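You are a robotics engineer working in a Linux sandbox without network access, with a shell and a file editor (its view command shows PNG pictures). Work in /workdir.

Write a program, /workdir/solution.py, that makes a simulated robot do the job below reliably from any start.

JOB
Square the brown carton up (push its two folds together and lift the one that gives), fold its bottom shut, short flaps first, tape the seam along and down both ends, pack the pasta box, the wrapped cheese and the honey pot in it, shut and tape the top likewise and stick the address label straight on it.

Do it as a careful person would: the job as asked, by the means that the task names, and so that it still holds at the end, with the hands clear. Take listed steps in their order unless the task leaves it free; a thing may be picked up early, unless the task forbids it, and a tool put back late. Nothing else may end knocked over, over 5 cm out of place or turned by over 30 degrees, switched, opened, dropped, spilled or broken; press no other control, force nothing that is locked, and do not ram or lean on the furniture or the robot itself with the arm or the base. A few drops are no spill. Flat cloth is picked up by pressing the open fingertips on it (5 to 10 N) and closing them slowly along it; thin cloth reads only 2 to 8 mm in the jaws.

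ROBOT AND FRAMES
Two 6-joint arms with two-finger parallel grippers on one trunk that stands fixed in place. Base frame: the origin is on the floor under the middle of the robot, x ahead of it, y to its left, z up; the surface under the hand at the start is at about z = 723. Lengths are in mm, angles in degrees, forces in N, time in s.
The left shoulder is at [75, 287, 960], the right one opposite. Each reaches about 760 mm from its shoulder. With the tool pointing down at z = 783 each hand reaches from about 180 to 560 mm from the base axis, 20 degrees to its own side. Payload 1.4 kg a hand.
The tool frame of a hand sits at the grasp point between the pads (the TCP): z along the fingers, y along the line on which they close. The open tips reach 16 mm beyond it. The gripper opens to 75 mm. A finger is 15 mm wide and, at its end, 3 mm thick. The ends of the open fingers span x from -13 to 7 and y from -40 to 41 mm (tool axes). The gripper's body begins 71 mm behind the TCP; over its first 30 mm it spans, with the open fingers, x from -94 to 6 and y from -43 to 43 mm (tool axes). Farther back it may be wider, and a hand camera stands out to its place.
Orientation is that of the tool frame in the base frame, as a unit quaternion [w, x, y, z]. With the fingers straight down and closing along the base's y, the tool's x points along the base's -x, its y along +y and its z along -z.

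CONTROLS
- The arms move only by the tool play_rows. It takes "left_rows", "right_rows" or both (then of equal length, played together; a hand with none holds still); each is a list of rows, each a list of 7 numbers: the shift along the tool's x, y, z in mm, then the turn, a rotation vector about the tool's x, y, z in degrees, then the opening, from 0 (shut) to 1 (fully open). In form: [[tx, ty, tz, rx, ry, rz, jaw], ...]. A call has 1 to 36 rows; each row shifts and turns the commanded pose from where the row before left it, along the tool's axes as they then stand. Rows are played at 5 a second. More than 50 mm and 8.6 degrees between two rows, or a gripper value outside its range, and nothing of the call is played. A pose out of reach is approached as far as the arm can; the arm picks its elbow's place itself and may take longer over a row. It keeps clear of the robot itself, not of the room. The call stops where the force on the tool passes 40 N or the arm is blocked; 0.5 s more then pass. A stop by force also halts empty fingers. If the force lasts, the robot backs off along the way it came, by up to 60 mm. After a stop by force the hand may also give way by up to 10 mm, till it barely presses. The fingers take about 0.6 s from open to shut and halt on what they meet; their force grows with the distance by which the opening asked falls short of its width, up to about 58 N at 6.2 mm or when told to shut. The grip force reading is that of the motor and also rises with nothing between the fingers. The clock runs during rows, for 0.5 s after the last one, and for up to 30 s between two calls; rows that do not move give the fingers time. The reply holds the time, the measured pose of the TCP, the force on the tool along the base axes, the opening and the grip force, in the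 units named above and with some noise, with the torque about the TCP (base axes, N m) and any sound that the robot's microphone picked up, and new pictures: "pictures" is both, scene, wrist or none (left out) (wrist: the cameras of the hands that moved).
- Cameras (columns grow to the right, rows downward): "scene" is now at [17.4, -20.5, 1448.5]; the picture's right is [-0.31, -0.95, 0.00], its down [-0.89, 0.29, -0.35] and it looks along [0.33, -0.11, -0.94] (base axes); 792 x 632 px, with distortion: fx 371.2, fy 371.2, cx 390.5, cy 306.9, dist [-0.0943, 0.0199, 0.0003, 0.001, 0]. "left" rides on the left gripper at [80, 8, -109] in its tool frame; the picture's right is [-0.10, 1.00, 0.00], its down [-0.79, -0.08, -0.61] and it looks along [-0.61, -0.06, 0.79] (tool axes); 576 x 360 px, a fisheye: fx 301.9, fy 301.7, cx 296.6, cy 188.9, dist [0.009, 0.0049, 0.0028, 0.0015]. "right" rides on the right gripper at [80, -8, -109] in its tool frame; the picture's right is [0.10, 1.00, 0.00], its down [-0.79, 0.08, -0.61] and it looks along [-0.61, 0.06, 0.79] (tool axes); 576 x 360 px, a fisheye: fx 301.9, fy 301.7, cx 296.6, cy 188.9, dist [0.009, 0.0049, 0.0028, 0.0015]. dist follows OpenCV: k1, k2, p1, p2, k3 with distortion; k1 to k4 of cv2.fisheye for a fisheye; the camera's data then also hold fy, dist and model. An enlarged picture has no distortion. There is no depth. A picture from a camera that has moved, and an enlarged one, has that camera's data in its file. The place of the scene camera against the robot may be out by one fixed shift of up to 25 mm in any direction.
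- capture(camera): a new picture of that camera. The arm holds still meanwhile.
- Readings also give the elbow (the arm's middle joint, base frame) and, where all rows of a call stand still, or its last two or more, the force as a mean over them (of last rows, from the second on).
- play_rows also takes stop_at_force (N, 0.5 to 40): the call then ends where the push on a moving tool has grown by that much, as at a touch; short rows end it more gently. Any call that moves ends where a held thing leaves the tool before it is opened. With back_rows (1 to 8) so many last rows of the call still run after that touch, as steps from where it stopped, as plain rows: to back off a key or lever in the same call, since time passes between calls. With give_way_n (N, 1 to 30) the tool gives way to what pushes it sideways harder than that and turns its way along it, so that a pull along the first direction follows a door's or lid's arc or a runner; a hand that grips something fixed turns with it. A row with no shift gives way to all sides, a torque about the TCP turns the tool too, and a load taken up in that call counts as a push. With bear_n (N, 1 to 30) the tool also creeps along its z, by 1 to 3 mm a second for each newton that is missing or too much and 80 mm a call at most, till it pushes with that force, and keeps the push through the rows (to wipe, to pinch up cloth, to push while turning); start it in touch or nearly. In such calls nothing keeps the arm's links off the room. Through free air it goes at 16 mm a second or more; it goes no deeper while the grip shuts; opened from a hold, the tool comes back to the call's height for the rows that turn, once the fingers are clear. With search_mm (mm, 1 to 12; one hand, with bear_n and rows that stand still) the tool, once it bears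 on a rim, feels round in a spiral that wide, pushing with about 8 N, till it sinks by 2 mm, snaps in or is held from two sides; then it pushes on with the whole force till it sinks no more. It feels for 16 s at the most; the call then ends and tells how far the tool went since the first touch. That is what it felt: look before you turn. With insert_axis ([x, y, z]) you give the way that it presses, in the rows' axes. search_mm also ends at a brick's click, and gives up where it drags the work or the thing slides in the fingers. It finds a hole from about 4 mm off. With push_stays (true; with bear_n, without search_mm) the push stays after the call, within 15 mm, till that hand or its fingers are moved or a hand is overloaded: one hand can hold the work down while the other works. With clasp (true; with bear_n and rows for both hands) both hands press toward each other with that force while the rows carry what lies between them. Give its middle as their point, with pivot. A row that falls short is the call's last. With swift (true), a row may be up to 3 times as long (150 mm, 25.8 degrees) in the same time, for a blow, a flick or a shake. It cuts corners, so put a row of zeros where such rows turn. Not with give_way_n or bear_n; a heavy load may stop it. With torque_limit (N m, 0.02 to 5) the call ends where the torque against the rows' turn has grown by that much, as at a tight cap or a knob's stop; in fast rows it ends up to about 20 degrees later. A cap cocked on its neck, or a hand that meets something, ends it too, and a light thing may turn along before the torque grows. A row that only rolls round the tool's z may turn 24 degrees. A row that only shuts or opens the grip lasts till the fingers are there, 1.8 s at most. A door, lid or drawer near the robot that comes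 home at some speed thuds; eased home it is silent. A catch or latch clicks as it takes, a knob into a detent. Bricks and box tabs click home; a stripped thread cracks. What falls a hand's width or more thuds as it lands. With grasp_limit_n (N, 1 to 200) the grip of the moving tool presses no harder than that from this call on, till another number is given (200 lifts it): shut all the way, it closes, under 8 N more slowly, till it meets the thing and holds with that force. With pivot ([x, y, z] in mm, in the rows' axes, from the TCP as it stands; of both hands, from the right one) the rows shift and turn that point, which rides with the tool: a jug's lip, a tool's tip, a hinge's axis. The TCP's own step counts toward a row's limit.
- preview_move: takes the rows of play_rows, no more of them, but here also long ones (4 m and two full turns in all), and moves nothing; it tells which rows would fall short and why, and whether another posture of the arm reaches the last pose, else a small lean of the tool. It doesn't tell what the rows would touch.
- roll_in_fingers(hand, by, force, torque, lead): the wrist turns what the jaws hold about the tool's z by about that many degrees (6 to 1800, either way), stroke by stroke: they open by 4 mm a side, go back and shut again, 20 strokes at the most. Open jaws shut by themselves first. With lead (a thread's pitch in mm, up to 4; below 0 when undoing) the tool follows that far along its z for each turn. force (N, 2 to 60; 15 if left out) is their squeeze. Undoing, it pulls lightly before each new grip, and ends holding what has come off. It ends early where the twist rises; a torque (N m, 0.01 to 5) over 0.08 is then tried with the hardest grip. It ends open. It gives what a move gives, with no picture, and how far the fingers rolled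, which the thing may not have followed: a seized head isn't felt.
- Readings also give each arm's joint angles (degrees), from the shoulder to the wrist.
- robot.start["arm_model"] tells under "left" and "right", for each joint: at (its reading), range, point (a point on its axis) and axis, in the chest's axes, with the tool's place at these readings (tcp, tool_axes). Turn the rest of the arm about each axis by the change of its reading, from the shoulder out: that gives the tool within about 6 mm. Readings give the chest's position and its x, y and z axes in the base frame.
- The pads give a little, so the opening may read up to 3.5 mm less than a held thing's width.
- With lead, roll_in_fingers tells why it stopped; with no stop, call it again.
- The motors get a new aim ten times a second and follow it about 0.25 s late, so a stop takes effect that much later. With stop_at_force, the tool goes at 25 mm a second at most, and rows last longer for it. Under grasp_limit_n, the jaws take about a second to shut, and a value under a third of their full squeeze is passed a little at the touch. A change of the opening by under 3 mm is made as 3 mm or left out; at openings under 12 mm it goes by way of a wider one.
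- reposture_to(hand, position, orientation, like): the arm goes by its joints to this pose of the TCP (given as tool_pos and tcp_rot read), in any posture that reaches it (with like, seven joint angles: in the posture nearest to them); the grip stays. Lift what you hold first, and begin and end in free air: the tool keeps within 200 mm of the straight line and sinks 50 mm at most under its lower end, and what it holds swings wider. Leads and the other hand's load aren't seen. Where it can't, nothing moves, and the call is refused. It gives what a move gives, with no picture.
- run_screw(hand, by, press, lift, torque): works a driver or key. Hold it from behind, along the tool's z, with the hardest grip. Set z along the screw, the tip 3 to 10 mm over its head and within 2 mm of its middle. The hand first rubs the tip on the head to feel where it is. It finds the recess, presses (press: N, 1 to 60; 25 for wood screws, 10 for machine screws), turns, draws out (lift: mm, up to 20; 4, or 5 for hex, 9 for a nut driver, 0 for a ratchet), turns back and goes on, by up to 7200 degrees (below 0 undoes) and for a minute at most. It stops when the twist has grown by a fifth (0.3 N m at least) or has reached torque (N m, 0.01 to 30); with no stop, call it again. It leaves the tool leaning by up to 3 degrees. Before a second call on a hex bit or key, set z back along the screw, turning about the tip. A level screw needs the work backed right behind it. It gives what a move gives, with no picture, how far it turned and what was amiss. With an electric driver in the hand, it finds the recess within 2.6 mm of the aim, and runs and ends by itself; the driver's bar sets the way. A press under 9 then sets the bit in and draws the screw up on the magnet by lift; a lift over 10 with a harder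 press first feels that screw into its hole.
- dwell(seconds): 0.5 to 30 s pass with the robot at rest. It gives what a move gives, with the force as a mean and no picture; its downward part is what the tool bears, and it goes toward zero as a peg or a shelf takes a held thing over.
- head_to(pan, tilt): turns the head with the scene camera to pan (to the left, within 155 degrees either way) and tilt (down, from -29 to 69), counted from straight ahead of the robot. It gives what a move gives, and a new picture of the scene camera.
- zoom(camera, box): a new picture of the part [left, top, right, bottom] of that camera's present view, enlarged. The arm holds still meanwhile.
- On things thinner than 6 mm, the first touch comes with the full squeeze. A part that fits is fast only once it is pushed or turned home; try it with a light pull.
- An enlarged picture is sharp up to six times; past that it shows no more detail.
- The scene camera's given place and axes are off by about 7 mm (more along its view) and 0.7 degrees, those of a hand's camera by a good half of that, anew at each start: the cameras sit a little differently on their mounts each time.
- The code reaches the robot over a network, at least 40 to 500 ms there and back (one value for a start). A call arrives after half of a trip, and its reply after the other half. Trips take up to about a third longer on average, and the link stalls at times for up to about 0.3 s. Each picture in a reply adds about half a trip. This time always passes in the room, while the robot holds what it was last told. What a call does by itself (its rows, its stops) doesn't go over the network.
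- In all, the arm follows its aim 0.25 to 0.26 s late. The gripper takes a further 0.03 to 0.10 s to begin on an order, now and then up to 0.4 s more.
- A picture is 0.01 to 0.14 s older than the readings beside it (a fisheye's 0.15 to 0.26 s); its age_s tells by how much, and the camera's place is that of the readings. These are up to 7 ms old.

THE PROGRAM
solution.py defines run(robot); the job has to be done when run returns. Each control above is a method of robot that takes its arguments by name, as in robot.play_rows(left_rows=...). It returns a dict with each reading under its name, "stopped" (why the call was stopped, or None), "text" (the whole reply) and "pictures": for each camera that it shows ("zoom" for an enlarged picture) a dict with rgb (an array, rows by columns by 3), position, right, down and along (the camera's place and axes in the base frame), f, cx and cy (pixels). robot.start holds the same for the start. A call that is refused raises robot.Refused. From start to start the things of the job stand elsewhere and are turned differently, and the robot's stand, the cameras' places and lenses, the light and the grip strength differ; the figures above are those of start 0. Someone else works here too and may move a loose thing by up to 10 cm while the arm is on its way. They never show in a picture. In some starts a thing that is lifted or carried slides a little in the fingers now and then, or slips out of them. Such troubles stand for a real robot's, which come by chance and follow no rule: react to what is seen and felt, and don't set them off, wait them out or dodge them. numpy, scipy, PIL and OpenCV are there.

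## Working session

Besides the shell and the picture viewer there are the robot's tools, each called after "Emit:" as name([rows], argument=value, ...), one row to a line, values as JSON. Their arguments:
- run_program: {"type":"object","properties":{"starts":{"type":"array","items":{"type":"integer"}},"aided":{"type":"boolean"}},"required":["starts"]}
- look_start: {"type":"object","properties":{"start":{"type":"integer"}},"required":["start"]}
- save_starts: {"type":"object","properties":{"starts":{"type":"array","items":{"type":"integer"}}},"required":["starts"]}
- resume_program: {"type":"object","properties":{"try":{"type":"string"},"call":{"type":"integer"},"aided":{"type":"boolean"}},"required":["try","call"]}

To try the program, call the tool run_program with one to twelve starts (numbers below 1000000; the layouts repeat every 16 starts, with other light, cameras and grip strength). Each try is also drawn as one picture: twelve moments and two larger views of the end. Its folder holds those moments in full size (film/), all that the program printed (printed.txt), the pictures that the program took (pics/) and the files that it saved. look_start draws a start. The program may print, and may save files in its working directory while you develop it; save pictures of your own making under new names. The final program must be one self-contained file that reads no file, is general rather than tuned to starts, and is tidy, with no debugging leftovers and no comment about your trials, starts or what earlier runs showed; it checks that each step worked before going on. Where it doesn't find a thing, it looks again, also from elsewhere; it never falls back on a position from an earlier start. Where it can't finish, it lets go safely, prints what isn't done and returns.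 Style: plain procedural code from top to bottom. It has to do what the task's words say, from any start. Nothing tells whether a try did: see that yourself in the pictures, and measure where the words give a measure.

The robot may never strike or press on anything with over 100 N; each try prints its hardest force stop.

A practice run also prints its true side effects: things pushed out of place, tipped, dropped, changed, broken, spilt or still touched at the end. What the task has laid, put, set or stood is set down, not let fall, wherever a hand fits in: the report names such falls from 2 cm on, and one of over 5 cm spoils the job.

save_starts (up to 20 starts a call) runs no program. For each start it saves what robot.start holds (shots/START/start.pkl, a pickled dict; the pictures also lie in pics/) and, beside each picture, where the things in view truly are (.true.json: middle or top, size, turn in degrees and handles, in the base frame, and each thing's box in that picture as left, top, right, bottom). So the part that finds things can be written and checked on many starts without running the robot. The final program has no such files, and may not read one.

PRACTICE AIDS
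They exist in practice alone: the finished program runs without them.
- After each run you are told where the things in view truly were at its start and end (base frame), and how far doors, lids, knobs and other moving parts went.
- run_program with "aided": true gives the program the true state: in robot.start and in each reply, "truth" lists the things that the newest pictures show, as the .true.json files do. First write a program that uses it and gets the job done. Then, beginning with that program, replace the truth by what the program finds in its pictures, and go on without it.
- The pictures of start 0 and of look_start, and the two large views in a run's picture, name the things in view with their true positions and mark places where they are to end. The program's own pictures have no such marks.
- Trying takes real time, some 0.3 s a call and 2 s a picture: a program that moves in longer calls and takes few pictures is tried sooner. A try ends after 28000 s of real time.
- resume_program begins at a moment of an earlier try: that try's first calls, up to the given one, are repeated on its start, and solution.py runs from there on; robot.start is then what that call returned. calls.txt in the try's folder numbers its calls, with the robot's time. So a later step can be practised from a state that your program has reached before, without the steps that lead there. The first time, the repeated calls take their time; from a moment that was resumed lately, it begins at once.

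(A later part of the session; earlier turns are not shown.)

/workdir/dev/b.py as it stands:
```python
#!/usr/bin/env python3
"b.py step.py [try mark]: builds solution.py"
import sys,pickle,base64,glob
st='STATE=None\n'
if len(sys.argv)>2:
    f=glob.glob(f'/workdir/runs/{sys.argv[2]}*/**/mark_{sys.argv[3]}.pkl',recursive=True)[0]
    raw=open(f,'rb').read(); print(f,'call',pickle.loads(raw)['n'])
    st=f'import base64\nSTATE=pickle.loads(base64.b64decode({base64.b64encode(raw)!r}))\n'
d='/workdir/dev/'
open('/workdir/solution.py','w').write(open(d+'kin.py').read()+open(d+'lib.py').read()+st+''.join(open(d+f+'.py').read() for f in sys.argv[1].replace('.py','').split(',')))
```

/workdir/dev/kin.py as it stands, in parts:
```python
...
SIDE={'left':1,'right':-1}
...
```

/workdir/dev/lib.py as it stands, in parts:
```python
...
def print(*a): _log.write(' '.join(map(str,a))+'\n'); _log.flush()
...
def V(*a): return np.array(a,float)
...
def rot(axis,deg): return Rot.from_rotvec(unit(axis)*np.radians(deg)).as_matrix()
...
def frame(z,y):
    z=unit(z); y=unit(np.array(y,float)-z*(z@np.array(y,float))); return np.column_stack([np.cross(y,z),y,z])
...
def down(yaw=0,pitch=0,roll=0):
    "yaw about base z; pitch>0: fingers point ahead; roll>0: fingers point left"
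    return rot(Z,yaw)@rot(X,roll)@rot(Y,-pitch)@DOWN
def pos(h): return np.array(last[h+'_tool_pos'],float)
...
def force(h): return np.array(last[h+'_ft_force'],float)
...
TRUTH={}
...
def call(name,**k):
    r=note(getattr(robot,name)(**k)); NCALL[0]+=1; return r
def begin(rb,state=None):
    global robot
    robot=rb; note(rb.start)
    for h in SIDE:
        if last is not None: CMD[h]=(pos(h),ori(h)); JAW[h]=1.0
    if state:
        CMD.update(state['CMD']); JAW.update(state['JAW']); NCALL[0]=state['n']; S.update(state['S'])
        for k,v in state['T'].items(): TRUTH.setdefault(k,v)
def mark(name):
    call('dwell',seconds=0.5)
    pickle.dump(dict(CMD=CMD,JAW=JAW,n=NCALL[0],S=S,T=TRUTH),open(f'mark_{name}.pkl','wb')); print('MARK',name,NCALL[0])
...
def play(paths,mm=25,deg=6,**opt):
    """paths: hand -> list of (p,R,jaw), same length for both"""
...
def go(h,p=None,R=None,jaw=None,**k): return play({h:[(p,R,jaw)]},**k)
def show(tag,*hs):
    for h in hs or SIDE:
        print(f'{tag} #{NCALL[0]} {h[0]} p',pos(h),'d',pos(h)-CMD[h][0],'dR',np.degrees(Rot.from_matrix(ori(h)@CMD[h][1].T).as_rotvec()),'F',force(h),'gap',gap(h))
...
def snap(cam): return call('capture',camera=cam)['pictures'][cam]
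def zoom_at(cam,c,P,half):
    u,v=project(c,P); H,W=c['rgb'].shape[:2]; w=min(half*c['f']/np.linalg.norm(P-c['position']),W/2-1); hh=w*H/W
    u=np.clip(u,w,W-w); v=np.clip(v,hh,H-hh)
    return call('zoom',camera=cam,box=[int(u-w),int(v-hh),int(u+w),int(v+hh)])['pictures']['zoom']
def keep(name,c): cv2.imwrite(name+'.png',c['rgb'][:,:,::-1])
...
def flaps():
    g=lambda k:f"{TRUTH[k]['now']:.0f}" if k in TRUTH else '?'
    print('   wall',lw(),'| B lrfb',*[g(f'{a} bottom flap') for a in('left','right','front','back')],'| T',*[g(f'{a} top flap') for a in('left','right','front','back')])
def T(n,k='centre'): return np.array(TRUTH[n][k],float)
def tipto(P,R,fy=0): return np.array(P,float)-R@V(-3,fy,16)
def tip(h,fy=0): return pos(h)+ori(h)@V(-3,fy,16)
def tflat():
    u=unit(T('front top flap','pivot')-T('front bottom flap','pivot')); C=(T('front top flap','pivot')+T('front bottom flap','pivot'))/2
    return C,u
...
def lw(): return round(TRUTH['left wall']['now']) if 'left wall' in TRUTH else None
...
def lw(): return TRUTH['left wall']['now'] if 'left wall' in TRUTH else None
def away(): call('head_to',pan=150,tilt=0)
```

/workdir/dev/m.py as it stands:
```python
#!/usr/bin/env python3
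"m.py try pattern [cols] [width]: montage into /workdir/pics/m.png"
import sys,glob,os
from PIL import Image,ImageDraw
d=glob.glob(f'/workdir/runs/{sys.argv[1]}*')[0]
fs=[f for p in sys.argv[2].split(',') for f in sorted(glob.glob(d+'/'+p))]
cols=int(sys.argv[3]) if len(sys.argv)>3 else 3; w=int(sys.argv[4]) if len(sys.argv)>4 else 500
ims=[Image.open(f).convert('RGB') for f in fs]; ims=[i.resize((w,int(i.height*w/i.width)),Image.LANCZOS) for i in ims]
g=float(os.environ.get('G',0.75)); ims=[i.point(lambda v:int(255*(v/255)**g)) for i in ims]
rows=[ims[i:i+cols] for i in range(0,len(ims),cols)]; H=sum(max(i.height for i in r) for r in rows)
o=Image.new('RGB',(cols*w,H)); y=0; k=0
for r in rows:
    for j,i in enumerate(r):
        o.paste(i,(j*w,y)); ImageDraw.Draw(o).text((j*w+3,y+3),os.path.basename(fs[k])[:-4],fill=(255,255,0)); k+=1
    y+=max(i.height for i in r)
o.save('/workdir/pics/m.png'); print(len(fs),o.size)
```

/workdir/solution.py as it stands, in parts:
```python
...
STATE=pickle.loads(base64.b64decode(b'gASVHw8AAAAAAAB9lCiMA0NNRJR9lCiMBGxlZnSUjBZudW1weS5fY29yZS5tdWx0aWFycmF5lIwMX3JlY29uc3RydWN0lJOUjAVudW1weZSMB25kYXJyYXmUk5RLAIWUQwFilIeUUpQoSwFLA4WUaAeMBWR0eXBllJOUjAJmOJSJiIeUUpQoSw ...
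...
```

```bash
cd /workdir/dev; cat > cl.py <<'E'
def clasp(h,c,half,d,beta=35,yaw=0,jaw=1.0):
    s=SIDE[h]; dd=rot(Y,d)@X; z=-s*Y*np.cos(np.radians(beta))+dd*np.sin(np.radians(beta))
    R=frame(z,np.cross(Y,dd))
    if R[:,0]@(-s*Y)<0: R=R@rot(Z,180)
    W=rot(Z,yaw); R=W@R
    return (c+W@Y*s*half-R@V(7,0,16),R,jaw)
def both(f,*argsets,**k): return play({h:[f(h,*a) for a in argsets] for h in SIDE},**k)
def look(n,P=V(440,0,830),half=300): keep(n,zoom_at('scene',snap('scene'),P,half))
E
cat > t13.py <<'E'
def run(rb):
    begin(rb,STATE)
    c=(T('left wall')+T('right wall'))/2; print(c)
    both(clasp,(c+Z*90,170,50),(c+Z*10,150,15),(c,135,15),mm=20); show('pre')
    both(clasp,(c,112,15),mm=4); show('clasp'); look('a0'); flaps()
    path=[(c+Z*(82*np.cos(t)+131*np.sin(t)-82+25)-X*20*np.sin(t),112,15+np.degrees(t)) for t in np.radians(np.arange(0,91,15))]
    both(clasp,*path[:4],mm=10,deg=4); show('mid'); look('a1'); flaps()
    both(clasp,*path[4:],mm=10,deg=4); show('end'); look('a2'); flaps()
    c=path[-1][0]-Z*25
    both(clasp,(c,112,105),mm=5); show('down'); flaps()
    both(clasp,(c,140,105),(c+Z*60,200,90),mm=10); look('a3'); flaps(); print(TRUTH['inside'],T('left wall'),T('right wall'))
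    mark('stood')
E
python3 b.py cl,t13 020 end
```

```text
/workdir/runs/020_start10/mark_end.pkl call 155
```

Emit:
resume_program(try="020_start10", call=155, aided=true)

```text
start 10: the program ran to its end; ended at 340 s after 15 calls; force stops 0; side effects: none; picture: runs/025_start10/film.png
truly, at the start (base frame, mm): pasta box middle [517.0, 396.0, 750.0], turned 133.0 degrees; brown carton inside top [407.0, 114.0, 806.0], turned -91.0 degrees; wrapped cheese middle [321.0, 364.0, 740.0], turned 144.0 degrees; honey pot middle [398.0, -456.0, 751.0], turned 46.0 degrees; address label middle [665.0, 279.0, 795.0], turned -112.0 degrees; brown carton back bottom flap middle [356.0, -45.0, 734.0], turned to 0.0 degrees (shut 90.0, open 0.0); brown carton front bottom flap middle [360.0, 115.0, 725.0], turned to 0.0 degrees (shut 90.0, open 0.0); brown carton back wall middle [448.0, -47.0, 734.0], turned to 178.0 degrees (shut 90.0, open 0.0); brown carton left bottom flap middle [365.0, 155.0, 731.0], turned to 0.0 degrees (shut 90.0, open 0.0); brown carton left wall middle [452.0, 153.0, 731.0], turned to 2.0 degrees (shut 90.0, open 0.0); brown carton back top flap middle [539.0, -50.0, 734.0], turned to 0.0 degrees (shut 90.0, open 0.0); brown carton front top flap middle [543.0, 110.0, 725.0], turned to 0.0 degrees (shut 90.0, open 0.0); brown carton left top flap middle [540.0, 150.0, 731.0], turned to 0.0 degrees (shut 90.0, open 0.0); red tape gun middle [443.0, -330.0, 749.0], turned 4.0 degrees
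truly, at the end (base frame, mm): brown carton middle [441.0, 4.0, 725.0], turned -91.0 degrees; pasta box middle [517.0, 396.0, 750.0], turned 133.0 degrees; brown carton inside top [396.0, 5.0, 806.0], turned -91.0 degrees; wrapped cheese middle [321.0, 364.0, 740.0], turned 144.0 degrees; honey pot middle [398.0, -456.0, 751.0], turned 46.0 degrees; address label middle [665.0, 279.0, 795.0], turned -112.0 degrees; brown carton right wall middle [439.0, -150.0, 799.0], turned to 66.2 degrees (shut 90.0, open 0.0); brown carton back wall middle [440.0, -60.0, 875.0], turned to 113.8 degrees (shut 90.0, open 0.0); brown carton right bottom flap middle [352.0, -149.0, 799.0], turned to -0.1 degrees (shut 90.0, open 0.0); brown carton right top flap middle [527.0, -151.0, 799.0], turned to -0.1 degrees (shut 90.0, open 0.0); brown carton back bottom flap middle [349.0, -59.0, 875.0], turned to 0.2 degrees (shut 90.0, open 0.0); brown carton back top flap middle [532.0, -61.0, 875.0], turned to 0.1 degrees (shut 90.0, open 0.0); brown carton left wall middle [442.0, 94.0, 801.0], turned to 66.2 degrees (shut 90.0, open 0.0); brown carton left bottom flap middle [355.0, 95.0, 801.0], turned to -1.1 degrees (shut 90.0, open 0.0); brown carton left top flap middle [529.0, 92.0, 800.0], turned to 0.7 degrees (shut 90.0, open 0.0); red tape gun middle [443.0, -331.0, 749.0], turned 4.0 degrees
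truly, parts that move: brown carton back bottom flap turns from 90 (shut) to 0 (open) degrees: 0 at the start, 0 to 0.2 on the way, 0.2 at the end; brown carton front bottom flap turns from 90 (shut) to 0 (open) degrees: 0 at the start, 0 to 1.2 on the way, 1.1 at the end; brown carton back wall turns from 90 (shut) to 0 (open) degrees: 178 at the start, 45 to 178 on the way, 113.8 at the end; brown carton left bottom flap turns from 90 (shut) to 0 (open) degrees: 0 at the start, -1.2 to 0 on the way, -1.1 at the end; brown carton left wall turns from 90 (shut) to 0 (open) degrees: 2 at the start, 2 to 135 on the way, 66.2 at the end; brown carton back top flap turns from 90 (shut) to 0 (open) degrees: 0 at the start, 0 to 0.1 on the way, 0.1 at the end; brown carton front top flap turns from 90 (shut) to 0 (open) degrees: 0 at the start, 0 to 0 on the way, 0 at the end; brown carton left top flap turns from 90 (shut) to 0 (open) degrees: 0 at the start, 0 to 0.7 on the way, 0.7 at the end
```

```bash
cd /workdir; cat runs/025*/log.txt; python3 dev/m.py 025 'a?.png' 2 550
```

```text
[452.5  25.  806. ]
pre #156 l p [446.8 177.1 805.7] d [-2.4 -0.  -1.2] dR [ 0.1  1.  -0.7] F [-0.7  0.9  5.5] gap 74.8
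pre #156 r p [ 437.5 -129.   808.6] d [-11.7  -1.9   1.7] dR [-0.1  1.8  1.4] F [-1.7 -0.5  4.2] gap 74.8
clasp #157 l p [451.1 158.5 806. ] d [ 1.9  4.4 -0.9] dR [0.3 0.4 0.7] F [ 0.7 12.6  4. ] gap 74.5
clasp #157 r p [ 446.5 -112.4  813.2] d [-2.7 -8.3  6.3] dR [-0.   0.8 -1.6] F [  0.4 -10.7   5.2] gap 74.8
   wall 90.0 | B lrfb -1 -0 1 0 | T 1 -0 0 0
mid #160 l p [440.8 157.6 898.7] d [ 4.2  3.5 -3.9] dR [ 1.2 -1.8  1. ] F [ 0.6  3.3 -4.5] gap 74.8
mid #160 r p [ 432.9 -108.7  902.6] d [-3.7 -4.6  0. ] dR [-1.3 -1.4 -0.1] F [-0.1 -3.  -4.6] gap 74.8
   wall 103.2 | B lrfb -1 -0 1 0 | T 1 -0 0 0
end #163 l p [434.2 154.1 884.7] d [ 0.8 -0.   1.4] dR [-0.1 -1.2  0. ] F [-6.5 -1.9  2.1] gap 74.8
end #163 r p [ 431.1 -101.   909.6] d [-2.3  3.1 26.3] dR [ 6.3 -3.6  1. ] F [ 3.8 -0.1  9.6] gap 74.8
   wall 88.2 | B lrfb -1 -0 1 0 | T 1 -0 0 0
down #166 l p [432.2 154.7 860.1] d [-1.2  0.6  1.8] dR [-0.2  0.3 -0. ] F [-0.6 -0.5  2.5] gap 74.8
down #166 r p [430.7 -97.5 907.9] d [-2.7  6.6 49.6] dR [12.5 -4.3  0.7] F [-2.7 -0.9 20.5] gap 74.2
   wall 90.0 | B lrfb -1 -0 1 0 | T 1 -0 0 0
   wall 66.2 | B lrfb -1 -0 1 0 | T 1 -0 0 0
{'name': 'brown carton inside', 'top': [396.0, 5.0, 806.0], 'size': [228.0, 148.0], 'yaw': -91.0} [442.  94. 801.] [ 439. -150.  799.]
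MARK stood 170
4 (1100, 876)
```

View /workdir/pics/m.png

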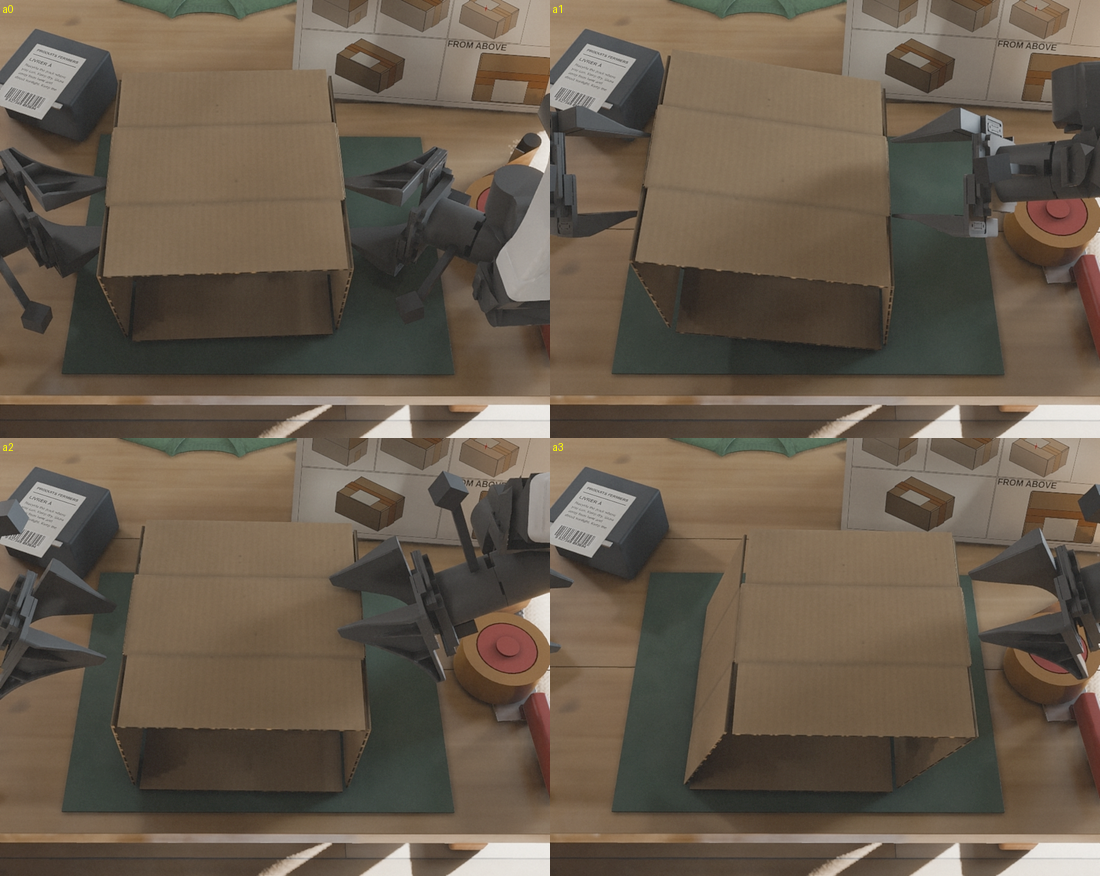

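```bash
cd /workdir/dev; cat > t13.py <<'E'
def run(rb):
    begin(rb,STATE); H=100
    c=(T('left wall')+T('right wall'))/2; print(c)
    both(clasp,(c+Z*90,170,50),(c+Z*10,150,15),(c,135,15),mm=20); show('pre')
    both(clasp,(c,H,15),mm=4); show('clasp'); look('a0'); flaps()
    path=[(c+Z*(82*np.cos(t)+131*np.sin(t)-82+25)-X*20*np.sin(t),H,15+np.degrees(t)) for t in np.radians(np.arange(0,91,15))]
    for k,w in enumerate(path):
        both(clasp,w,mm=10,deg=4); show(f's{k}'); print('   ',lw(),T('left wall'),T('right wall'),T('left bottom flap')-T('left wall'))
        if k in(1,3): look(f'a{k}')
    c=path[-1][0]-Z*25
    both(clasp,(c,H,105),mm=5); show('down'); flaps()
    both(clasp,(c,140,105),(c+Z*60,200,90),mm=10); look('a9'); flaps(); print(TRUTH['inside'],T('left wall'),T('right wall'))
    mark('stood')
E
python3 b.py cl,t13 020 end
```

```text
/workdir/runs/020_start10/mark_end.pkl call 155
```

Emit:
resume_program(try="020_start10", call=155, aided=true)

```text
start 10: the program ran to its end; ended at 344 s after 20 calls; force stops 0; side effects: none; picture: runs/026_start10/film.png
truly, at the start (base frame, mm): pasta box middle [517.0, 396.0, 750.0], turned 133.0 degrees; brown carton inside top [407.0, 114.0, 806.0], turned -91.0 degrees; wrapped cheese middle [321.0, 364.0, 740.0], turned 144.0 degrees; honey pot middle [398.0, -456.0, 751.0], turned 46.0 degrees; address label middle [665.0, 279.0, 795.0], turned -112.0 degrees; brown carton back bottom flap middle [356.0, -45.0, 734.0], turned to 0.0 degrees (shut 90.0, open 0.0); brown carton front bottom flap middle [360.0, 115.0, 725.0], turned to 0.0 degrees (shut 90.0, open 0.0); brown carton back wall middle [448.0, -47.0, 734.0], turned to 178.0 degrees (shut 90.0,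 open 0.0); brown carton left bottom flap middle [365.0, 155.0, 731.0], turned to 0.0 degrees (shut 90.0, open 0.0); brown carton left wall middle [452.0, 153.0, 731.0], turned to 2.0 degrees (shut 90.0, open 0.0); brown carton back top flap middle [539.0, -50.0, 734.0], turned to 0.0 degrees (shut 90.0, open 0.0); brown carton front top flap middle [543.0, 110.0, 725.0], turned to 0.0 degrees (shut 90.0, open 0.0); brown carton left top flap middle [540.0, 150.0, 731.0], turned to 0.0 degrees (shut 90.0, open 0.0); red tape gun middle [443.0, -330.0, 749.0], turned 4.0 degrees
truly, at the end (base frame, mm): brown carton middle [445.0, 20.0, 725.0], turned -87.0 degrees; pasta box middle [517.0, 396.0, 750.0], turned 133.0 degrees; wrapped cheese middle [321.0, 364.0, 740.0], turned 144.0 degrees; honey pot middle [398.0, -456.0, 751.0], turned 46.0 degrees; address label middle [665.0, 279.0, 795.0], turned -112.0 degrees; brown carton right wall middle [453.0, -121.0, 804.0], turned to 75.6 degrees (shut 90.0, open 0.0); brown carton right bottom flap middle [366.0, -126.0, 804.0], turned to -0.1 degrees (shut 90.0, open 0.0); brown carton left wall middle [439.0, 122.0, 805.0], turned to 75.6 degrees (shut 90.0, open 0.0); brown carton back wall middle [447.0, -19.0, 883.0], turned to 104.4 degrees (shut 90.0, open 0.0); brown carton right top flap middle [540.0, -116.0, 804.0], turned to 1.0 degrees (shut 90.0, open 0.0); brown carton left bottom flap middle [351.0, 117.0, 805.0], turned to -0.3 degrees (shut 90.0, open 0.0); brown carton left top flap middle [526.0, 126.0, 805.0], turned to 0.7 degrees (shut 90.0, open 0.0); brown carton back bottom flap middle [356.0, -25.0, 883.0], turned to 0.1 degrees (shut 90.0, open 0.0); brown carton back top flap middle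 [538.0, -14.0, 883.0], turned to 0.2 degrees (shut 90.0, open 0.0); red tape gun middle [443.0, -331.0, 749.0], turned 4.0 degrees; brown carton front bottom flap middle [353.0, 15.0, 725.0], turned to 0.8 degrees (shut 90.0, open 0.0)
truly, parts that move: brown carton back bottom flap turns from 90 (shut) to 0 (open) degrees: 0 at the start, 0 to 0.1 on the way, 0.1 at the end; brown carton front bottom flap turns from 90 (shut) to 0 (open) degrees: 0 at the start, 0 to 1.2 on the way, 0.8 at the end; brown carton back wall turns from 90 (shut) to 0 (open) degrees: 178 at the start, 58.4 to 178 on the way, 104.4 at the end; brown carton left bottom flap turns from 90 (shut) to 0 (open) degrees: 0 at the start, -1.2 to 0 on the way, -0.3 at the end; brown carton left wall turns from 90 (shut) to 0 (open) degrees: 2 at the start, 2 to 121.6 on the way, 75.6 at the end; brown carton back top flap turns from 90 (shut) to 0 (open) degrees: 0 at the start, 0 to 0.2 on the way, 0.2 at the end; brown carton front top flap turns from 90 (shut) to 0 (open) degrees: 0 at the start, 0 to 4.8 on the way, 0.8 at the end; brown carton left top flap turns from 90 (shut) to 0 (open) degrees: 0 at the start, 0 to 0.7 on the way, 0.7 at the end
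```

```bash
cd /workdir; cat runs/026*/log.txt; python3 dev/m.py 026 'a?.png' 4 400
```

```text
[452.5  25.  806. ]
pre #156 l p [446.8 177.1 805.7] d [-2.4 -0.  -1.2] dR [ 0.1  1.  -0.7] F [-0.7  0.9  5.5] gap 74.8
pre #156 r p [ 437.5 -129.   808.6] d [-11.7  -1.9   1.7] dR [-0.1  1.8  1.4] F [-1.7 -0.5  4.2] gap 74.8
  !! reach right [449.2 -92.1 806.9] [  7.9  60.4 130.4 -88.1  42.7  93. ] -0.1
clasp #157 l p [454.6 153.8 805.1] d [ 5.4 11.7 -1.8] dR [0.2 1.3 2.2] F [-2.6 26.7  7.5] gap 73.7
clasp #157 r p [ 457.4 -110.2  814.1] d [  8.2 -18.1   7.2] dR [-0.4  0.1 -5.1] F [ -2.4 -27.6   8.5] gap 74.5
   wall 89.5 | B lrfb -1 -0 1 0 | T 1 -0 0 0
s0 #160 l p [464.  155.  823.8] d [14.8 12.9 -8.1] dR [1.5 0.6 5.9] F [ 0.7 16.8 -7.3] gap 74.5
s0 #160 r p [ 461.  -110.2  834.6] d [ 11.8 -18.1   2.7] dR [-1.2 -0.7 -6.6] F [  2.1 -17.7  -6.9] gap 74.5
    90.3 [470. 142. 824.] [ 482. -101.  825.] [-88.  -4.   0.]
s1 #161 l p [462.  154.7 862.4] d [17.7 12.6 -1.4] dR [ 2.8 -3.8  5.7] F [-0.4 14.5 -1.7] gap 74.5
s1 #161 r p [ 455.7 -108.3  863.9] d [ 11.4 -16.2   0.1] dR [-3.2 -2.2 -5.8] F [  4.3 -14.7  -5.5] gap 74.8
    100.1 [467. 141. 860.] [472. -99. 820.] [-86.  -3.  14.]
s2 #164 l p [445.1 144.4 885.8] d [ 5.   2.3 -2.1] dR [ 1.4 -1.9  1.3] F [ 0.1  0.3 -4.9] gap 74.8
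s2 #164 r p [434.7 -95.9 891.4] d [-5.4 -3.8  3.5] dR [-0.8 -1.3 -0.2] F [-0.6 -2.5 -4.8] gap 74.8
    120.9 [468. 127. 912.] [453. -91. 806.] [-87.   7.   0.]
s3 #165 l p [440.1 144.  896.4] d [ 3.5  1.9 -6.2] dR [ 1.3 -1.4  0.8] F [ 0.2  2.2 -4.5] gap 74.8
s3 #165 r p [431.4 -94.9 903.4] d [-5.2 -2.8  0.8] dR [-1.1 -0.5  0.3] F [-0.1 -0.6 -4.1] gap 74.8
    121.2 [461. 127. 912.] [453. -92. 806.] [-87.   4.   0.]
s4 #168 l p [438.3 143.7 904.5] d [ 4.   1.6 -2.3] dR [ 1.2 -2.1  0.4] F [-6.   1.4  1.4] gap 74.8
s4 #168 r p [428.7 -94.  912.4] d [-5.6 -1.9  5.6] dR [-0.6 -1.5  0.6] F [-5.1 -0.6  1.3] gap 74.5
    116.6 [449. 126. 904.] [451. -97. 807.] [-87.   1.  -2.]
s5 #169 l p [434.1 143.1 899.2] d [ 0.9  1.  -1. ] dR [ 1.2 -1.2  0.2] F [-6.2 -0.1  1.1] gap 74.8
s5 #169 r p [427.3 -94.5 905.6] d [-5.9 -2.4  5.4] dR [-0.1 -0.9  0.7] F [-4.6  0.4  2.9] gap 74.8
    111.1 [445. 126. 894.] [ 450. -101.  807.] [-88.  -1.  -1.]
s6 #170 l p [436.7 144.2 881.4] d [ 3.3  2.1 -1.9] dR [ 1.1 -1.1  0.2] F [-6.2  1.2  1.7] gap 74.8
s6 #170 r p [427.8 -88.1 908.4] d [-5.6  4.  25.1] dR [ 6.2 -2.3  0.9] F [-5.7 -1.7  9.7] gap 74.5
    112.2 [444. 128. 892.] [ 452. -100.  806.] [-88.  -3.   0.]
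down #171 l p [433.5 143.7 856.2] d [ 0.1  1.6 -2.1] dR [1.1 0.5 0.1] F [-1.6  1.8  2.7] gap 74.8
down #171 r p [429.3 -86.6 895.3] d [-4.1  5.5 37. ] dR [ 9.4 -2.5  1.1] F [-3.7  0.5 13.7] gap 74.2
   wall 121.6 | B lrfb -0 -0 1 0 | T 1 1 1 0
   wall 75.6 | B lrfb -0 -0 1 0 | T 1 1 1 0
{'name': 'brown carton inside', 'top': [408.0, 36.0, 806.0], 'size': [228.0, 148.0], 'yaw': -89.0} [439. 122. 805.] [ 453. -121.  804.]
MARK stood 175
4 (1600, 319)
```

View /workdir/pics/m.png

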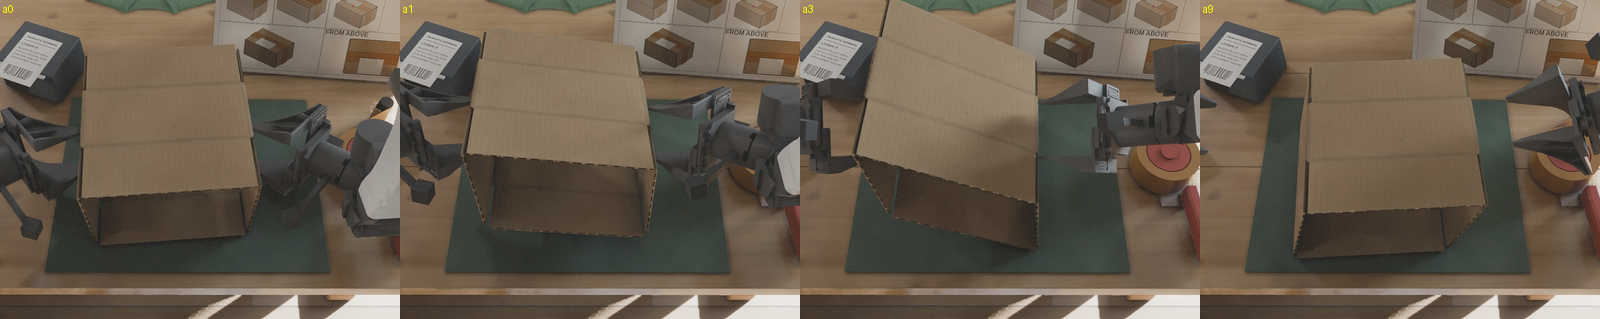

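```bash
cd /workdir; python3 dev/m.py 026 'a0.png,a1.png' 2 790
```

```text
2 (1580, 630)
```

View /workdir/pics/m.png

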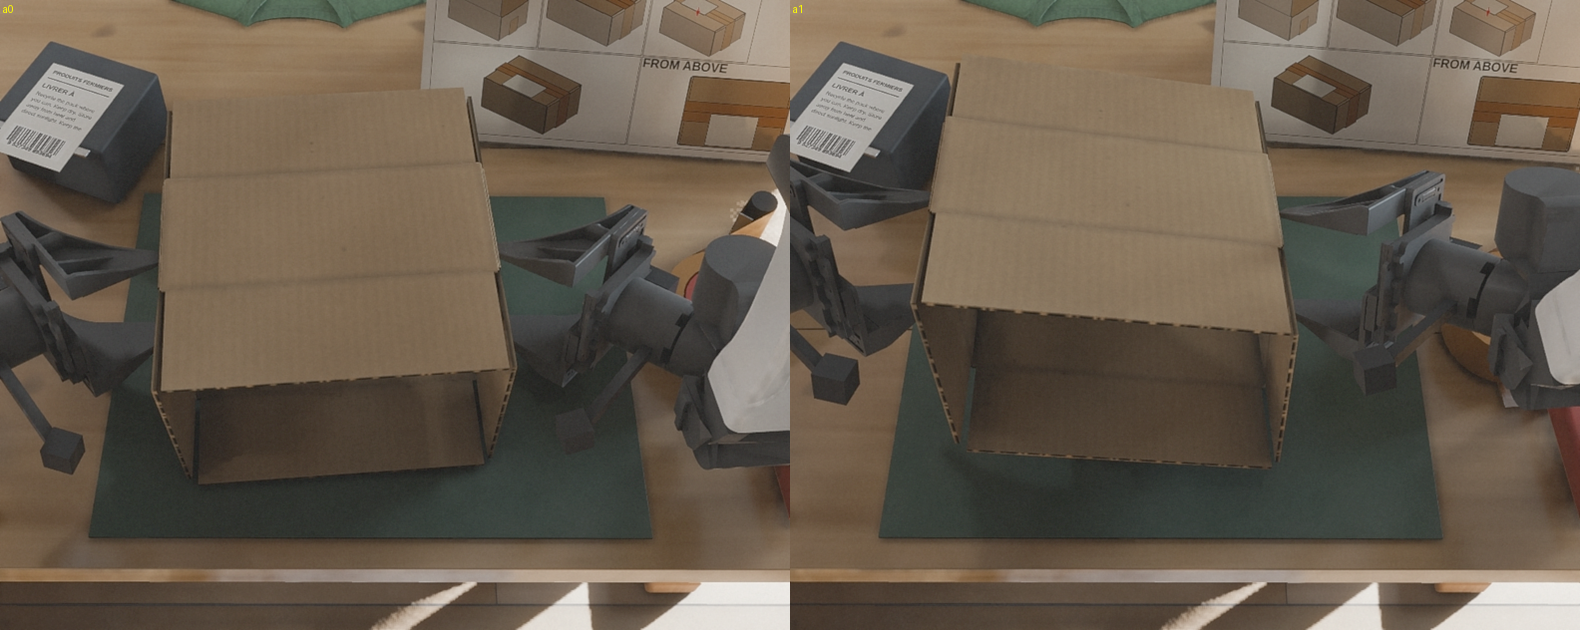

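```bash
cd /workdir/dev; cat > t14.py <<'E'
def run(rb):
    begin(rb,STATE)
    play({'left':[(V(450,200,850),down(0,0,-10),0),(V(450,200,755),)],'right':[(V(450,-20,850),down(0,0,0),0),(V(450,-20,755),)]},mm=25)
    go('left',V(450,200,730),mm=5); show('l','left')
    for name,R,dz in (('tip',down(0),12),('edge',down(0,35),12)):
        go('right',tipto(V(450,-20,745),R),R,mm=10); go('right',tipto(V(450,-20,735-dz),R),mm=4); show(name,'right')
        for i in range(5):
            go('right',CMD['right'][0]-Y*12,mm=4); show('  drag','right'); print(tip('right'),tflat()[0])
        go('right',CMD['right'][0]+Z*40)
    go('left',V(450,200,800))
    R=down(0); go('right',tipto(V(450,-20,745),R),R,mm=10); go('right',tipto(V(450,-20,735-12),R),mm=4); show('free','right')
    for i in range(5):
        go('right',CMD['right'][0]-Y*10,mm=4); show('  drag','right'); print(tip('right'),tflat()[0])
E
python3 b.py t14
```

```text
(no output)
```

Emit:
run_program(starts=[10], aided=true)

```text
start 10: the program ran to its end; ended at 37 s after 26 calls; force stops 1, the hardest at 44 N; side effects: parcel back is still touched; picture: runs/027_start10/film.png
truly, at the start (base frame, mm): pasta box middle [517.0, 396.0, 750.0], turned 133.0 degrees; brown carton inside top [407.0, 114.0, 806.0], turned -91.0 degrees; wrapped cheese middle [321.0, 364.0, 740.0], turned 144.0 degrees; honey pot middle [398.0, -456.0, 751.0], turned 46.0 degrees; address label middle [665.0, 279.0, 795.0], turned -112.0 degrees; brown carton back bottom flap middle [356.0, -45.0, 734.0], turned to 0.0 degrees (shut 90.0, open 0.0); brown carton front bottom flap middle [360.0, 115.0, 725.0], turned to 0.0 degrees (shut 90.0, open 0.0); brown carton back wall middle [448.0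, -47.0, 734.0], turned to 178.0 degrees (shut 90.0, open 0.0); brown carton left bottom flap middle [365.0, 155.0, 731.0], turned to 0.0 degrees (shut 90.0, open 0.0); brown carton left wall middle [452.0, 153.0, 731.0], turned to 2.0 degrees (shut 90.0, open 0.0); brown carton back top flap middle [539.0, -50.0, 734.0], turned to 0.0 degrees (shut 90.0, open 0.0); brown carton front top flap middle [543.0, 110.0, 725.0], turned to 0.0 degrees (shut 90.0, open 0.0); brown carton left top flap middle [540.0, 150.0, 731.0], turned to 0.0 degrees (shut 90.0, open 0.0); red tape gun middle [443.0, -330.0, 749.0], turned 4.0 degrees
truly, at the end (base frame, mm): pasta box middle [517.0, 396.0, 750.0], turned 133.0 degrees; brown carton inside top [407.0, 109.0, 811.0], turned -91.0 degrees; wrapped cheese middle [321.0, 364.0, 740.0], turned 144.0 degrees; honey pot middle [398.0, -456.0, 751.0], turned 46.0 degrees; address label middle [665.0, 279.0, 795.0], turned -112.0 degrees; brown carton back wall middle [449.0, -49.0, 733.0], turned to 178.0 degrees (shut 90.0, open 0.0); brown carton left wall middle [452.0, 151.0, 737.0], turned to 2.0 degrees (shut 90.0, open 0.0); brown carton back bottom flap middle [358.0, -48.0, 733.0], turned to 0.0 degrees (shut 90.0, open 0.0); brown carton back top flap middle [540.0, -51.0, 733.0], turned to 0.0 degrees (shut 90.0, open 0.0); brown carton left bottom flap middle [365.0, 152.0, 737.0], turned to 0.0 degrees (shut 90.0, open 0.0); brown carton left top flap middle [539.0, 149.0, 737.0], turned to 0.0 degrees (shut 90.0, open 0.0); brown carton front bottom flap middle [360.0, 112.0, 729.0], turned to 0.0 degrees (shut 90.0, open 0.0); brown carton front top flap middle [543.0, 109.0, 729.0], turned to 0.0 degrees (shut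 90.0, open 0.0); label feeder middle [689.0, 269.0, 757.0], turned -112.0 degrees; red tape gun middle [443.0, -330.0, 749.0], turned 4.0 degrees; carton leaflet middle [788.0, -275.0, 853.0], turned -95.0 degrees
truly, parts that move: brown carton back bottom flap turns from 90 (shut) to 0 (open) degrees: 0 at the start, 0 to 0 on the way, 0 at the end; brown carton front bottom flap turns from 90 (shut) to 0 (open) degrees: 0 at the start, 0 to 0 on the way, 0 at the end; brown carton back wall turns from 90 (shut) to 0 (open) degrees: 178 at the start, 178 to 178 on the way, 178 at the end; brown carton left bottom flap turns from 90 (shut) to 0 (open) degrees: 0 at the start, 0 to 0 on the way, 0 at the end; brown carton left wall turns from 90 (shut) to 0 (open) degrees: 2 at the start, 2 to 2.1 on the way, 2 at the end; brown carton back top flap turns from 90 (shut) to 0 (open) degrees: 0 at the start, 0 to 0 on the way, 0 at the end; brown carton front top flap turns from 90 (shut) to 0 (open) degrees: 0 at the start, 0 to 0 on the way, 0 at the end; brown carton left top flap turns from 90 (shut) to 0 (open) degrees: 0 at the start, 0 to 0 on the way, 0 at the end
```

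```bash
cd /workdir; cat runs/027*/log.txt | paste - - | cut -c1-190
```

```text
l #2 l p [448.2 201.8 744.1] d [-1.8  1.8 14.1] dR [ 0.2  0.6 -0.5] F [-2.1  4.2 26.2] gap 0.0	tip #4 r p [445.4 -19.9 750.7] d [-1.6  0.1 11.7] dR [ 0.1  0.5 -0.3] F [-6.6 -5.1 12. ] gap 0.
  drag #5 r p [446.1 -22.9 750.7] d [-0.9  9.1 11.7] dR [ 2.2  0.6 -0.7] F [ 4.9  4.7 14.6] gap 0.0	[448.9 -22.3 734.7] [451.5 112.  725. ]
  drag #6 r p [445.6 -25.3 750.7] d [-1.4 18.7 11.7] dR [ 4.6  0.8 -1.1] F [ 4.6  7.  12.8] gap 0.0	[448.4 -24.1 734.7] [451.5 112.  725. ]
  drag #7 r p [445.1 -27.9 750.3] d [-1.9 28.1 11.3] dR [ 7.1  0.9 -1.6] F [ 3.3  9.5 12.5] gap 0.0	[447.9 -26.  734.4] [451.5 112.  725. ]
  drag #8 r p [445.8 -34.  750.8] d [-1.2 34.  11.8] dR [ 8.9  1.  -1.9] F [ 3.5 11.1  9.4] gap 0.0	[448.6 -31.6 734.9] [451.5 112.  725. ]
  drag #9 r p [446.4 -44.2 750.7] d [-0.6 35.8 11.7] dR [ 9.1  0.9 -1.8] F [ 4.4 11.4  9. ] gap 0.0	[449.2 -41.8 734.8] [451.5 112.  725. ]
  TEXT 12 stopped in row 6 (right hand): the force on the tool passed its limit at 44 N (the readings are from after the stop); the commanded pose is now the measured one	edge #12 r p [423.2
  drag #13 r p [423.8 -44.9 758. ] d [0.6 9.4 0. ] dR [ 2.1 -0.2 -0.1] F [-3.6  5.5 14. ] gap 0.0	[434.9 -46.  746.1] [451.5 112.  725. ]
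  drag #14 r p [424.4 -47.5 758.2] d [ 1.2 18.8  0.2] dR [ 5.  -0.1  0.1] F [-3.6  7.4 13.8] gap 0.0	[435.5 -47.9 746.3] [451.5 111.  725. ]
  drag #15 r p [425.1 -50.4 758.8] d [ 1.9 27.9  0.8] dR [ 7.6 -0.2  0.3] F [-2.2  9.8  8.6] gap 0.3	[436.2 -50.3 746.9] [451.5 111.  725. ]
  drag #16 r p [428.3 -61.4 758.6] d [ 5.1 28.9  0.6] dR [ 8.2 -1.1  0.2] F [-1.   9.   7.6] gap 0.6	[439.6 -61.2 746.9] [451.5 111.  725. ]
  drag #17 r p [431.3 -76.4 758.5] d [ 8.1 25.9  0.5] dR [ 7.3 -1.8 -0. ] F [-0.2  8.2  6.1] gap 0.6	[442.7 -76.4 746.9] [451.5 111.  725. ]
free #21 r p [444.3 -20.8 748.6] d [-2.7 -0.8  9.6] dR [ 1.3  1.  -0.2] F [ 0.4 -2.  20.1] gap 0.0	  drag #22 r p [444.6 -23.5 747.9] d [-2.4  6.5  8.9] dR [ 2.9  1.1 -0.9] F [ 4.2  1.4 21. 
[447.3 -22.7 731.9] [451.5 111.  729. ]	  drag #23 r p [445.1 -26.1 748. ] d [-1.9 13.9  9. ] dR [ 4.7  1.  -1.4] F [ 3.8  3.7 19.8] gap 0.0
[447.8 -24.9 732. ] [451.5 111.  729. ]	  drag #24 r p [444.8 -28.  748. ] d [-2.2 22.   9. ] dR [ 6.5  1.3 -1.7] F [ 2.8  5.4 19. ] gap 0.0
[447.5 -26.3 732. ] [451.5 111.  729. ]	  drag #25 r p [445.2 -29.8 748.7] d [-1.8 30.2  9.7] dR [ 8.7  1.4 -2.2] F [ 3.3  8.4 17.5] gap 0.0
[447.9 -27.5 732.8] [451.5 110.5 729. ]	  drag #26 r p [445.6 -31.8 748.6] d [-1.4 38.2  9.6] dR [10.6  1.7 -2.5] F [ 2.4 11.7 15.9] gap 0.0
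[448.2 -29.  732.8] [451.5 110.5 729. ]	
```

```bash
cd /workdir/dev; cat > t13.py <<'E'
def run(rb):
    begin(rb,STATE); H=104
    c=(T('left wall')+T('right wall'))/2; print(c)
    def st(k): print(k,pos('left'),pos('right'),force('left')[1],force('right')[1],lw(),T('left wall'),T('right wall'),T('left bottom flap')-T('left wall'))
    both(clasp,(c+Z*90,170,50),(c+Z*10,150,25),(c,135,25),mm=20)
    both(clasp,(c,H,25),mm=4); st('clasp')
    for z in (15,30,45,60,75,90):
        both(clasp,(c+Z*z,H,25),mm=8); st(z)
    for i in range(2): call('dwell',seconds=4); st('dwell')
    look('a0')
    for d in range(35,116,10):
        both(clasp,(c+Z*90,H,d),deg=3); st(f'd{d}')
    look('a1')
E
python3 b.py cl,t13 020 end
```

```text
/workdir/runs/020_start10/mark_end.pkl call 155
```

Emit:
resume_program(try="020_start10", call=155, aided=true)

```text
start 10: the program ran to its end; ended at 355 s after 23 calls; force stops 0; side effects: parcel left is still touched; parcel back is still touched; picture: runs/028_start10/film.png
truly, at the start (base frame, mm): pasta box middle [517.0, 396.0, 750.0], turned 133.0 degrees; brown carton inside top [407.0, 114.0, 806.0], turned -91.0 degrees; wrapped cheese middle [321.0, 364.0, 740.0], turned 144.0 degrees; honey pot middle [398.0, -456.0, 751.0], turned 46.0 degrees; address label middle [665.0, 279.0, 795.0], turned -112.0 degrees; brown carton back bottom flap middle [356.0, -45.0, 734.0], turned to 0.0 degrees (shut 90.0, open 0.0); brown carton front bottom flap middle [360.0, 115.0, 725.0], turned to 0.0 degrees (shut 90.0, open 0.0); brown carton back wall middle [448.0, -47.0, 734.0], turned to 178.0 degrees (shut 90.0, open 0.0); brown carton left bottom flap middle [365.0, 155.0, 731.0], turned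 to 0.0 degrees (shut 90.0, open 0.0); brown carton left wall middle [452.0, 153.0, 731.0], turned to 2.0 degrees (shut 90.0, open 0.0); brown carton back top flap middle [539.0, -50.0, 734.0], turned to 0.0 degrees (shut 90.0, open 0.0); brown carton front top flap middle [543.0, 110.0, 725.0], turned to 0.0 degrees (shut 90.0, open 0.0); brown carton left top flap middle [540.0, 150.0, 731.0], turned to 0.0 degrees (shut 90.0, open 0.0); red tape gun middle [443.0, -330.0, 749.0], turned 4.0 degrees
truly, at the end (base frame, mm): brown carton middle [464.0, 7.0, 725.0], turned -89.0 degrees; pasta box middle [517.0, 396.0, 750.0], turned 133.0 degrees; wrapped cheese middle [321.0, 364.0, 740.0], turned 144.0 degrees; honey pot middle [398.0, -456.0, 751.0], turned 46.0 degrees; address label middle [665.0, 279.0, 795.0], turned -112.0 degrees; brown carton left wall middle [462.0, 130.0, 807.0], turned to 90.9 degrees (shut 90.0, open 0.0); brown carton right wall middle [466.0, -114.0, 807.0], turned to 90.9 degrees (shut 90.0, open 0.0); brown carton back wall middle [464.0, 10.0, 888.0], turned to 89.1 degrees (shut 90.0, open 0.0); brown carton left bottom flap middle [374.0, 129.0, 807.0], turned to -0.4 degrees (shut 90.0, open 0.0); brown carton left top flap middle [549.0, 131.0, 807.0], turned to 0.7 degrees (shut 90.0, open 0.0); brown carton right bottom flap middle [379.0, -115.0, 807.0], turned to -0.1 degrees (shut 90.0, open 0.0); brown carton back bottom flap middle [373.0, 8.0, 888.0], turned to 0.2 degrees (shut 90.0, open 0.0); brown carton right top flap middle [554.0, -112.0, 807.0], turned to -0.1 degrees (shut 90.0, open 0.0); brown carton back top flap middle [555.0, 11.0, 888.0], turned to 0.2 degrees (shut 90.0, open 0.0); brown carton front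 bottom flap middle [373.0, 5.0, 725.0], turned to 1.0 degrees (shut 90.0, open 0.0); brown carton front top flap middle [555.0, 9.0, 725.0], turned to 1.0 degrees (shut 90.0, open 0.0)
truly, parts that move: brown carton back bottom flap turns from 90 (shut) to 0 (open) degrees: 0 at the start, 0 to 0.2 on the way, 0.2 at the end; brown carton front bottom flap turns from 90 (shut) to 0 (open) degrees: 0 at the start, 0 to 1.3 on the way, 1 at the end; brown carton back wall turns from 90 (shut) to 0 (open) degrees: 178 at the start, 62 to 178 on the way, 89.1 at the end; brown carton left bottom flap turns from 90 (shut) to 0 (open) degrees: 0 at the start, -1.2 to 0 on the way, -0.4 at the end; brown carton left wall turns from 90 (shut) to 0 (open) degrees: 2 at the start, 2 to 118 on the way, 90.9 at the end; brown carton back top flap turns from 90 (shut) to 0 (open) degrees: 0 at the start, 0 to 0.2 on the way, 0.2 at the end; brown carton front top flap turns from 90 (shut) to 0 (open) degrees: 0 at the start, 0 to 1.2 on the way, 1 at the end; brown carton left top flap turns from 90 (shut) to 0 (open) degrees: 0 at the start, 0 to 0.7 on the way, 0.7 at the end
```

```bash
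cd /workdir; cat runs/028*/log.txt
```

```text
[452.5  25.  806. ]
clasp [458.8 157.5 806.6] [ 448.  -108.6  815.1] 21.5 -24.4 90.4 [465. 144. 807.] [ 467. -100.  807.] [-87.   0.   0.]
15 [462.8 157.4 816.8] [ 454.7 -109.4  822.2] 14.0 -14.6 91.4 [470. 144. 816.] [ 474. -100.  811.] [-88.  -1.   0.]
30 [463.5 157.  830.9] [ 456.  -110.1  836.4] 14.8 -14.8 91.5 [470. 143. 830.] [ 475. -100.  825.] [-87.  -1.   0.]
45 [463.8 156.9 846.1] [ 455.8 -110.1  850.7] 15.1 -13.9 91.7 [471. 143. 845.] [ 475. -100.  839.] [-88.  -1.   0.]
60 [464.6 157.1 860.2] [ 456.7 -109.9  866.1] 12.6 -13.6 91.5 [471. 143. 859.] [ 476. -100.  854.] [-87.  -1.   1.]
75 [464.6 158.  876.3] [ 456.3 -109.5  880.6] 12.4 -14.4 91.9 [471. 144. 875.] [ 475. -100.  869.] [-87.  -1.   1.]
90 [464.  157.5 892.1] [ 455.8 -109.9  895.4] 14.2 -14.9 92.1 [470. 144. 891.] [ 475. -100.  884.] [-87.  -1.   0.]
dwell [463.4 157.4 891.2] [ 455.7 -109.7  894.6] 14.1 -13.8 92.1 [470. 144. 890.] [ 474. -100.  883.] [-88.  -1.   1.]
dwell [463.3 157.4 891.3] [ 455.7 -109.7  894.6] 13.6 -14.3 92.1 [470. 144. 890.] [ 474. -100.  883.] [-88.  -1.   1.]
d35 [460.3 151.3 899. ] [ 447.5 -101.   897.9] 5.0 -4.0 113.5 [464. 135. 898.] [467. -91. 806.] [-88.  -1.   0.]
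d45 [454.5 147.6 894.3] [444.4 -98.6 900.1] 2.5 -0.3 117.7 [473. 130. 907.] [467. -91. 806.] [-88.   3.   0.]
d55 [454.1 147.4 895.7] [444.4 -98.7 900.7] 2.4 -0.8 118.0 [469. 130. 908.] [467. -90. 806.] [-87.   2.   0.]
d65 [454.4 147.2 897.4] [444.5 -98.2 903.9] -0.8 -0.1 117.6 [465. 130. 908.] [466. -91. 807.] [-87.   2.  -2.]
d75 [455.  147.3 898.1] [445.3 -97.8 903.3] 0.6 -1.2 115.7 [463. 130. 902.] [465. -94. 807.] [-87.   1.  -1.]
d85 [453.8 148.7 898.4] [445.4 -97.9 901.8] 0.2 -0.7 112.3 [466. 128. 872.] [ 466. -106.  807.] [-88.   1.  -1.]
d95 [453.2 147.4 897.5] [447.1 -97.5 904.8] -1.5 -0.6 90.7 [461. 130. 807.] [ 466. -114.  807.] [-87.  -2.   0.]
d105 [454.7 145.5 902.5] [448.4 -96.4 909.7] -0.6 -0.7 91.0 [462. 130. 807.] [ 466. -113.  807.] [-88.  -1.   0.]
d115 [458.8 145.3 908.3] [450.6 -96.2 914.2] 1.5 -3.8 90.9 [462. 130. 807.] [ 466. -114.  807.] [-88.  -1.   0.]
```

```bash
cd /workdir/dev; cat > t13.py <<'E'
def run(rb):
    begin(rb,STATE); H=104
    c=(T('left wall')+T('right wall'))/2; print(c)
    def st(k): print(k,pos('left'),pos('right'),force('left'),force('right'),lw(),T('left wall'),T('right wall'),T('left bottom flap')-T('left wall'))
    both(clasp,(c+Z*90,170,50),(c+Z*10,150,25),(c,135,25),mm=20)
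    both(clasp,(c,H,25),mm=4); st('clasp')
    both(clasp,(c+Z*60,H,25),mm=8); st('up')
    for k,d in enumerate((25,27,29,31,34,37,40)):
        both(clasp,(c+Z*60,H,d),deg=1); st(f'd{d}')
        if k in (0,2,4):
            for h in SIDE: keep(f'a{h}{d}',snap(h))
    away()
E
python3 b.py cl,t13 020 end
```

```text
/workdir/runs/020_start10/mark_end.pkl call 155
```

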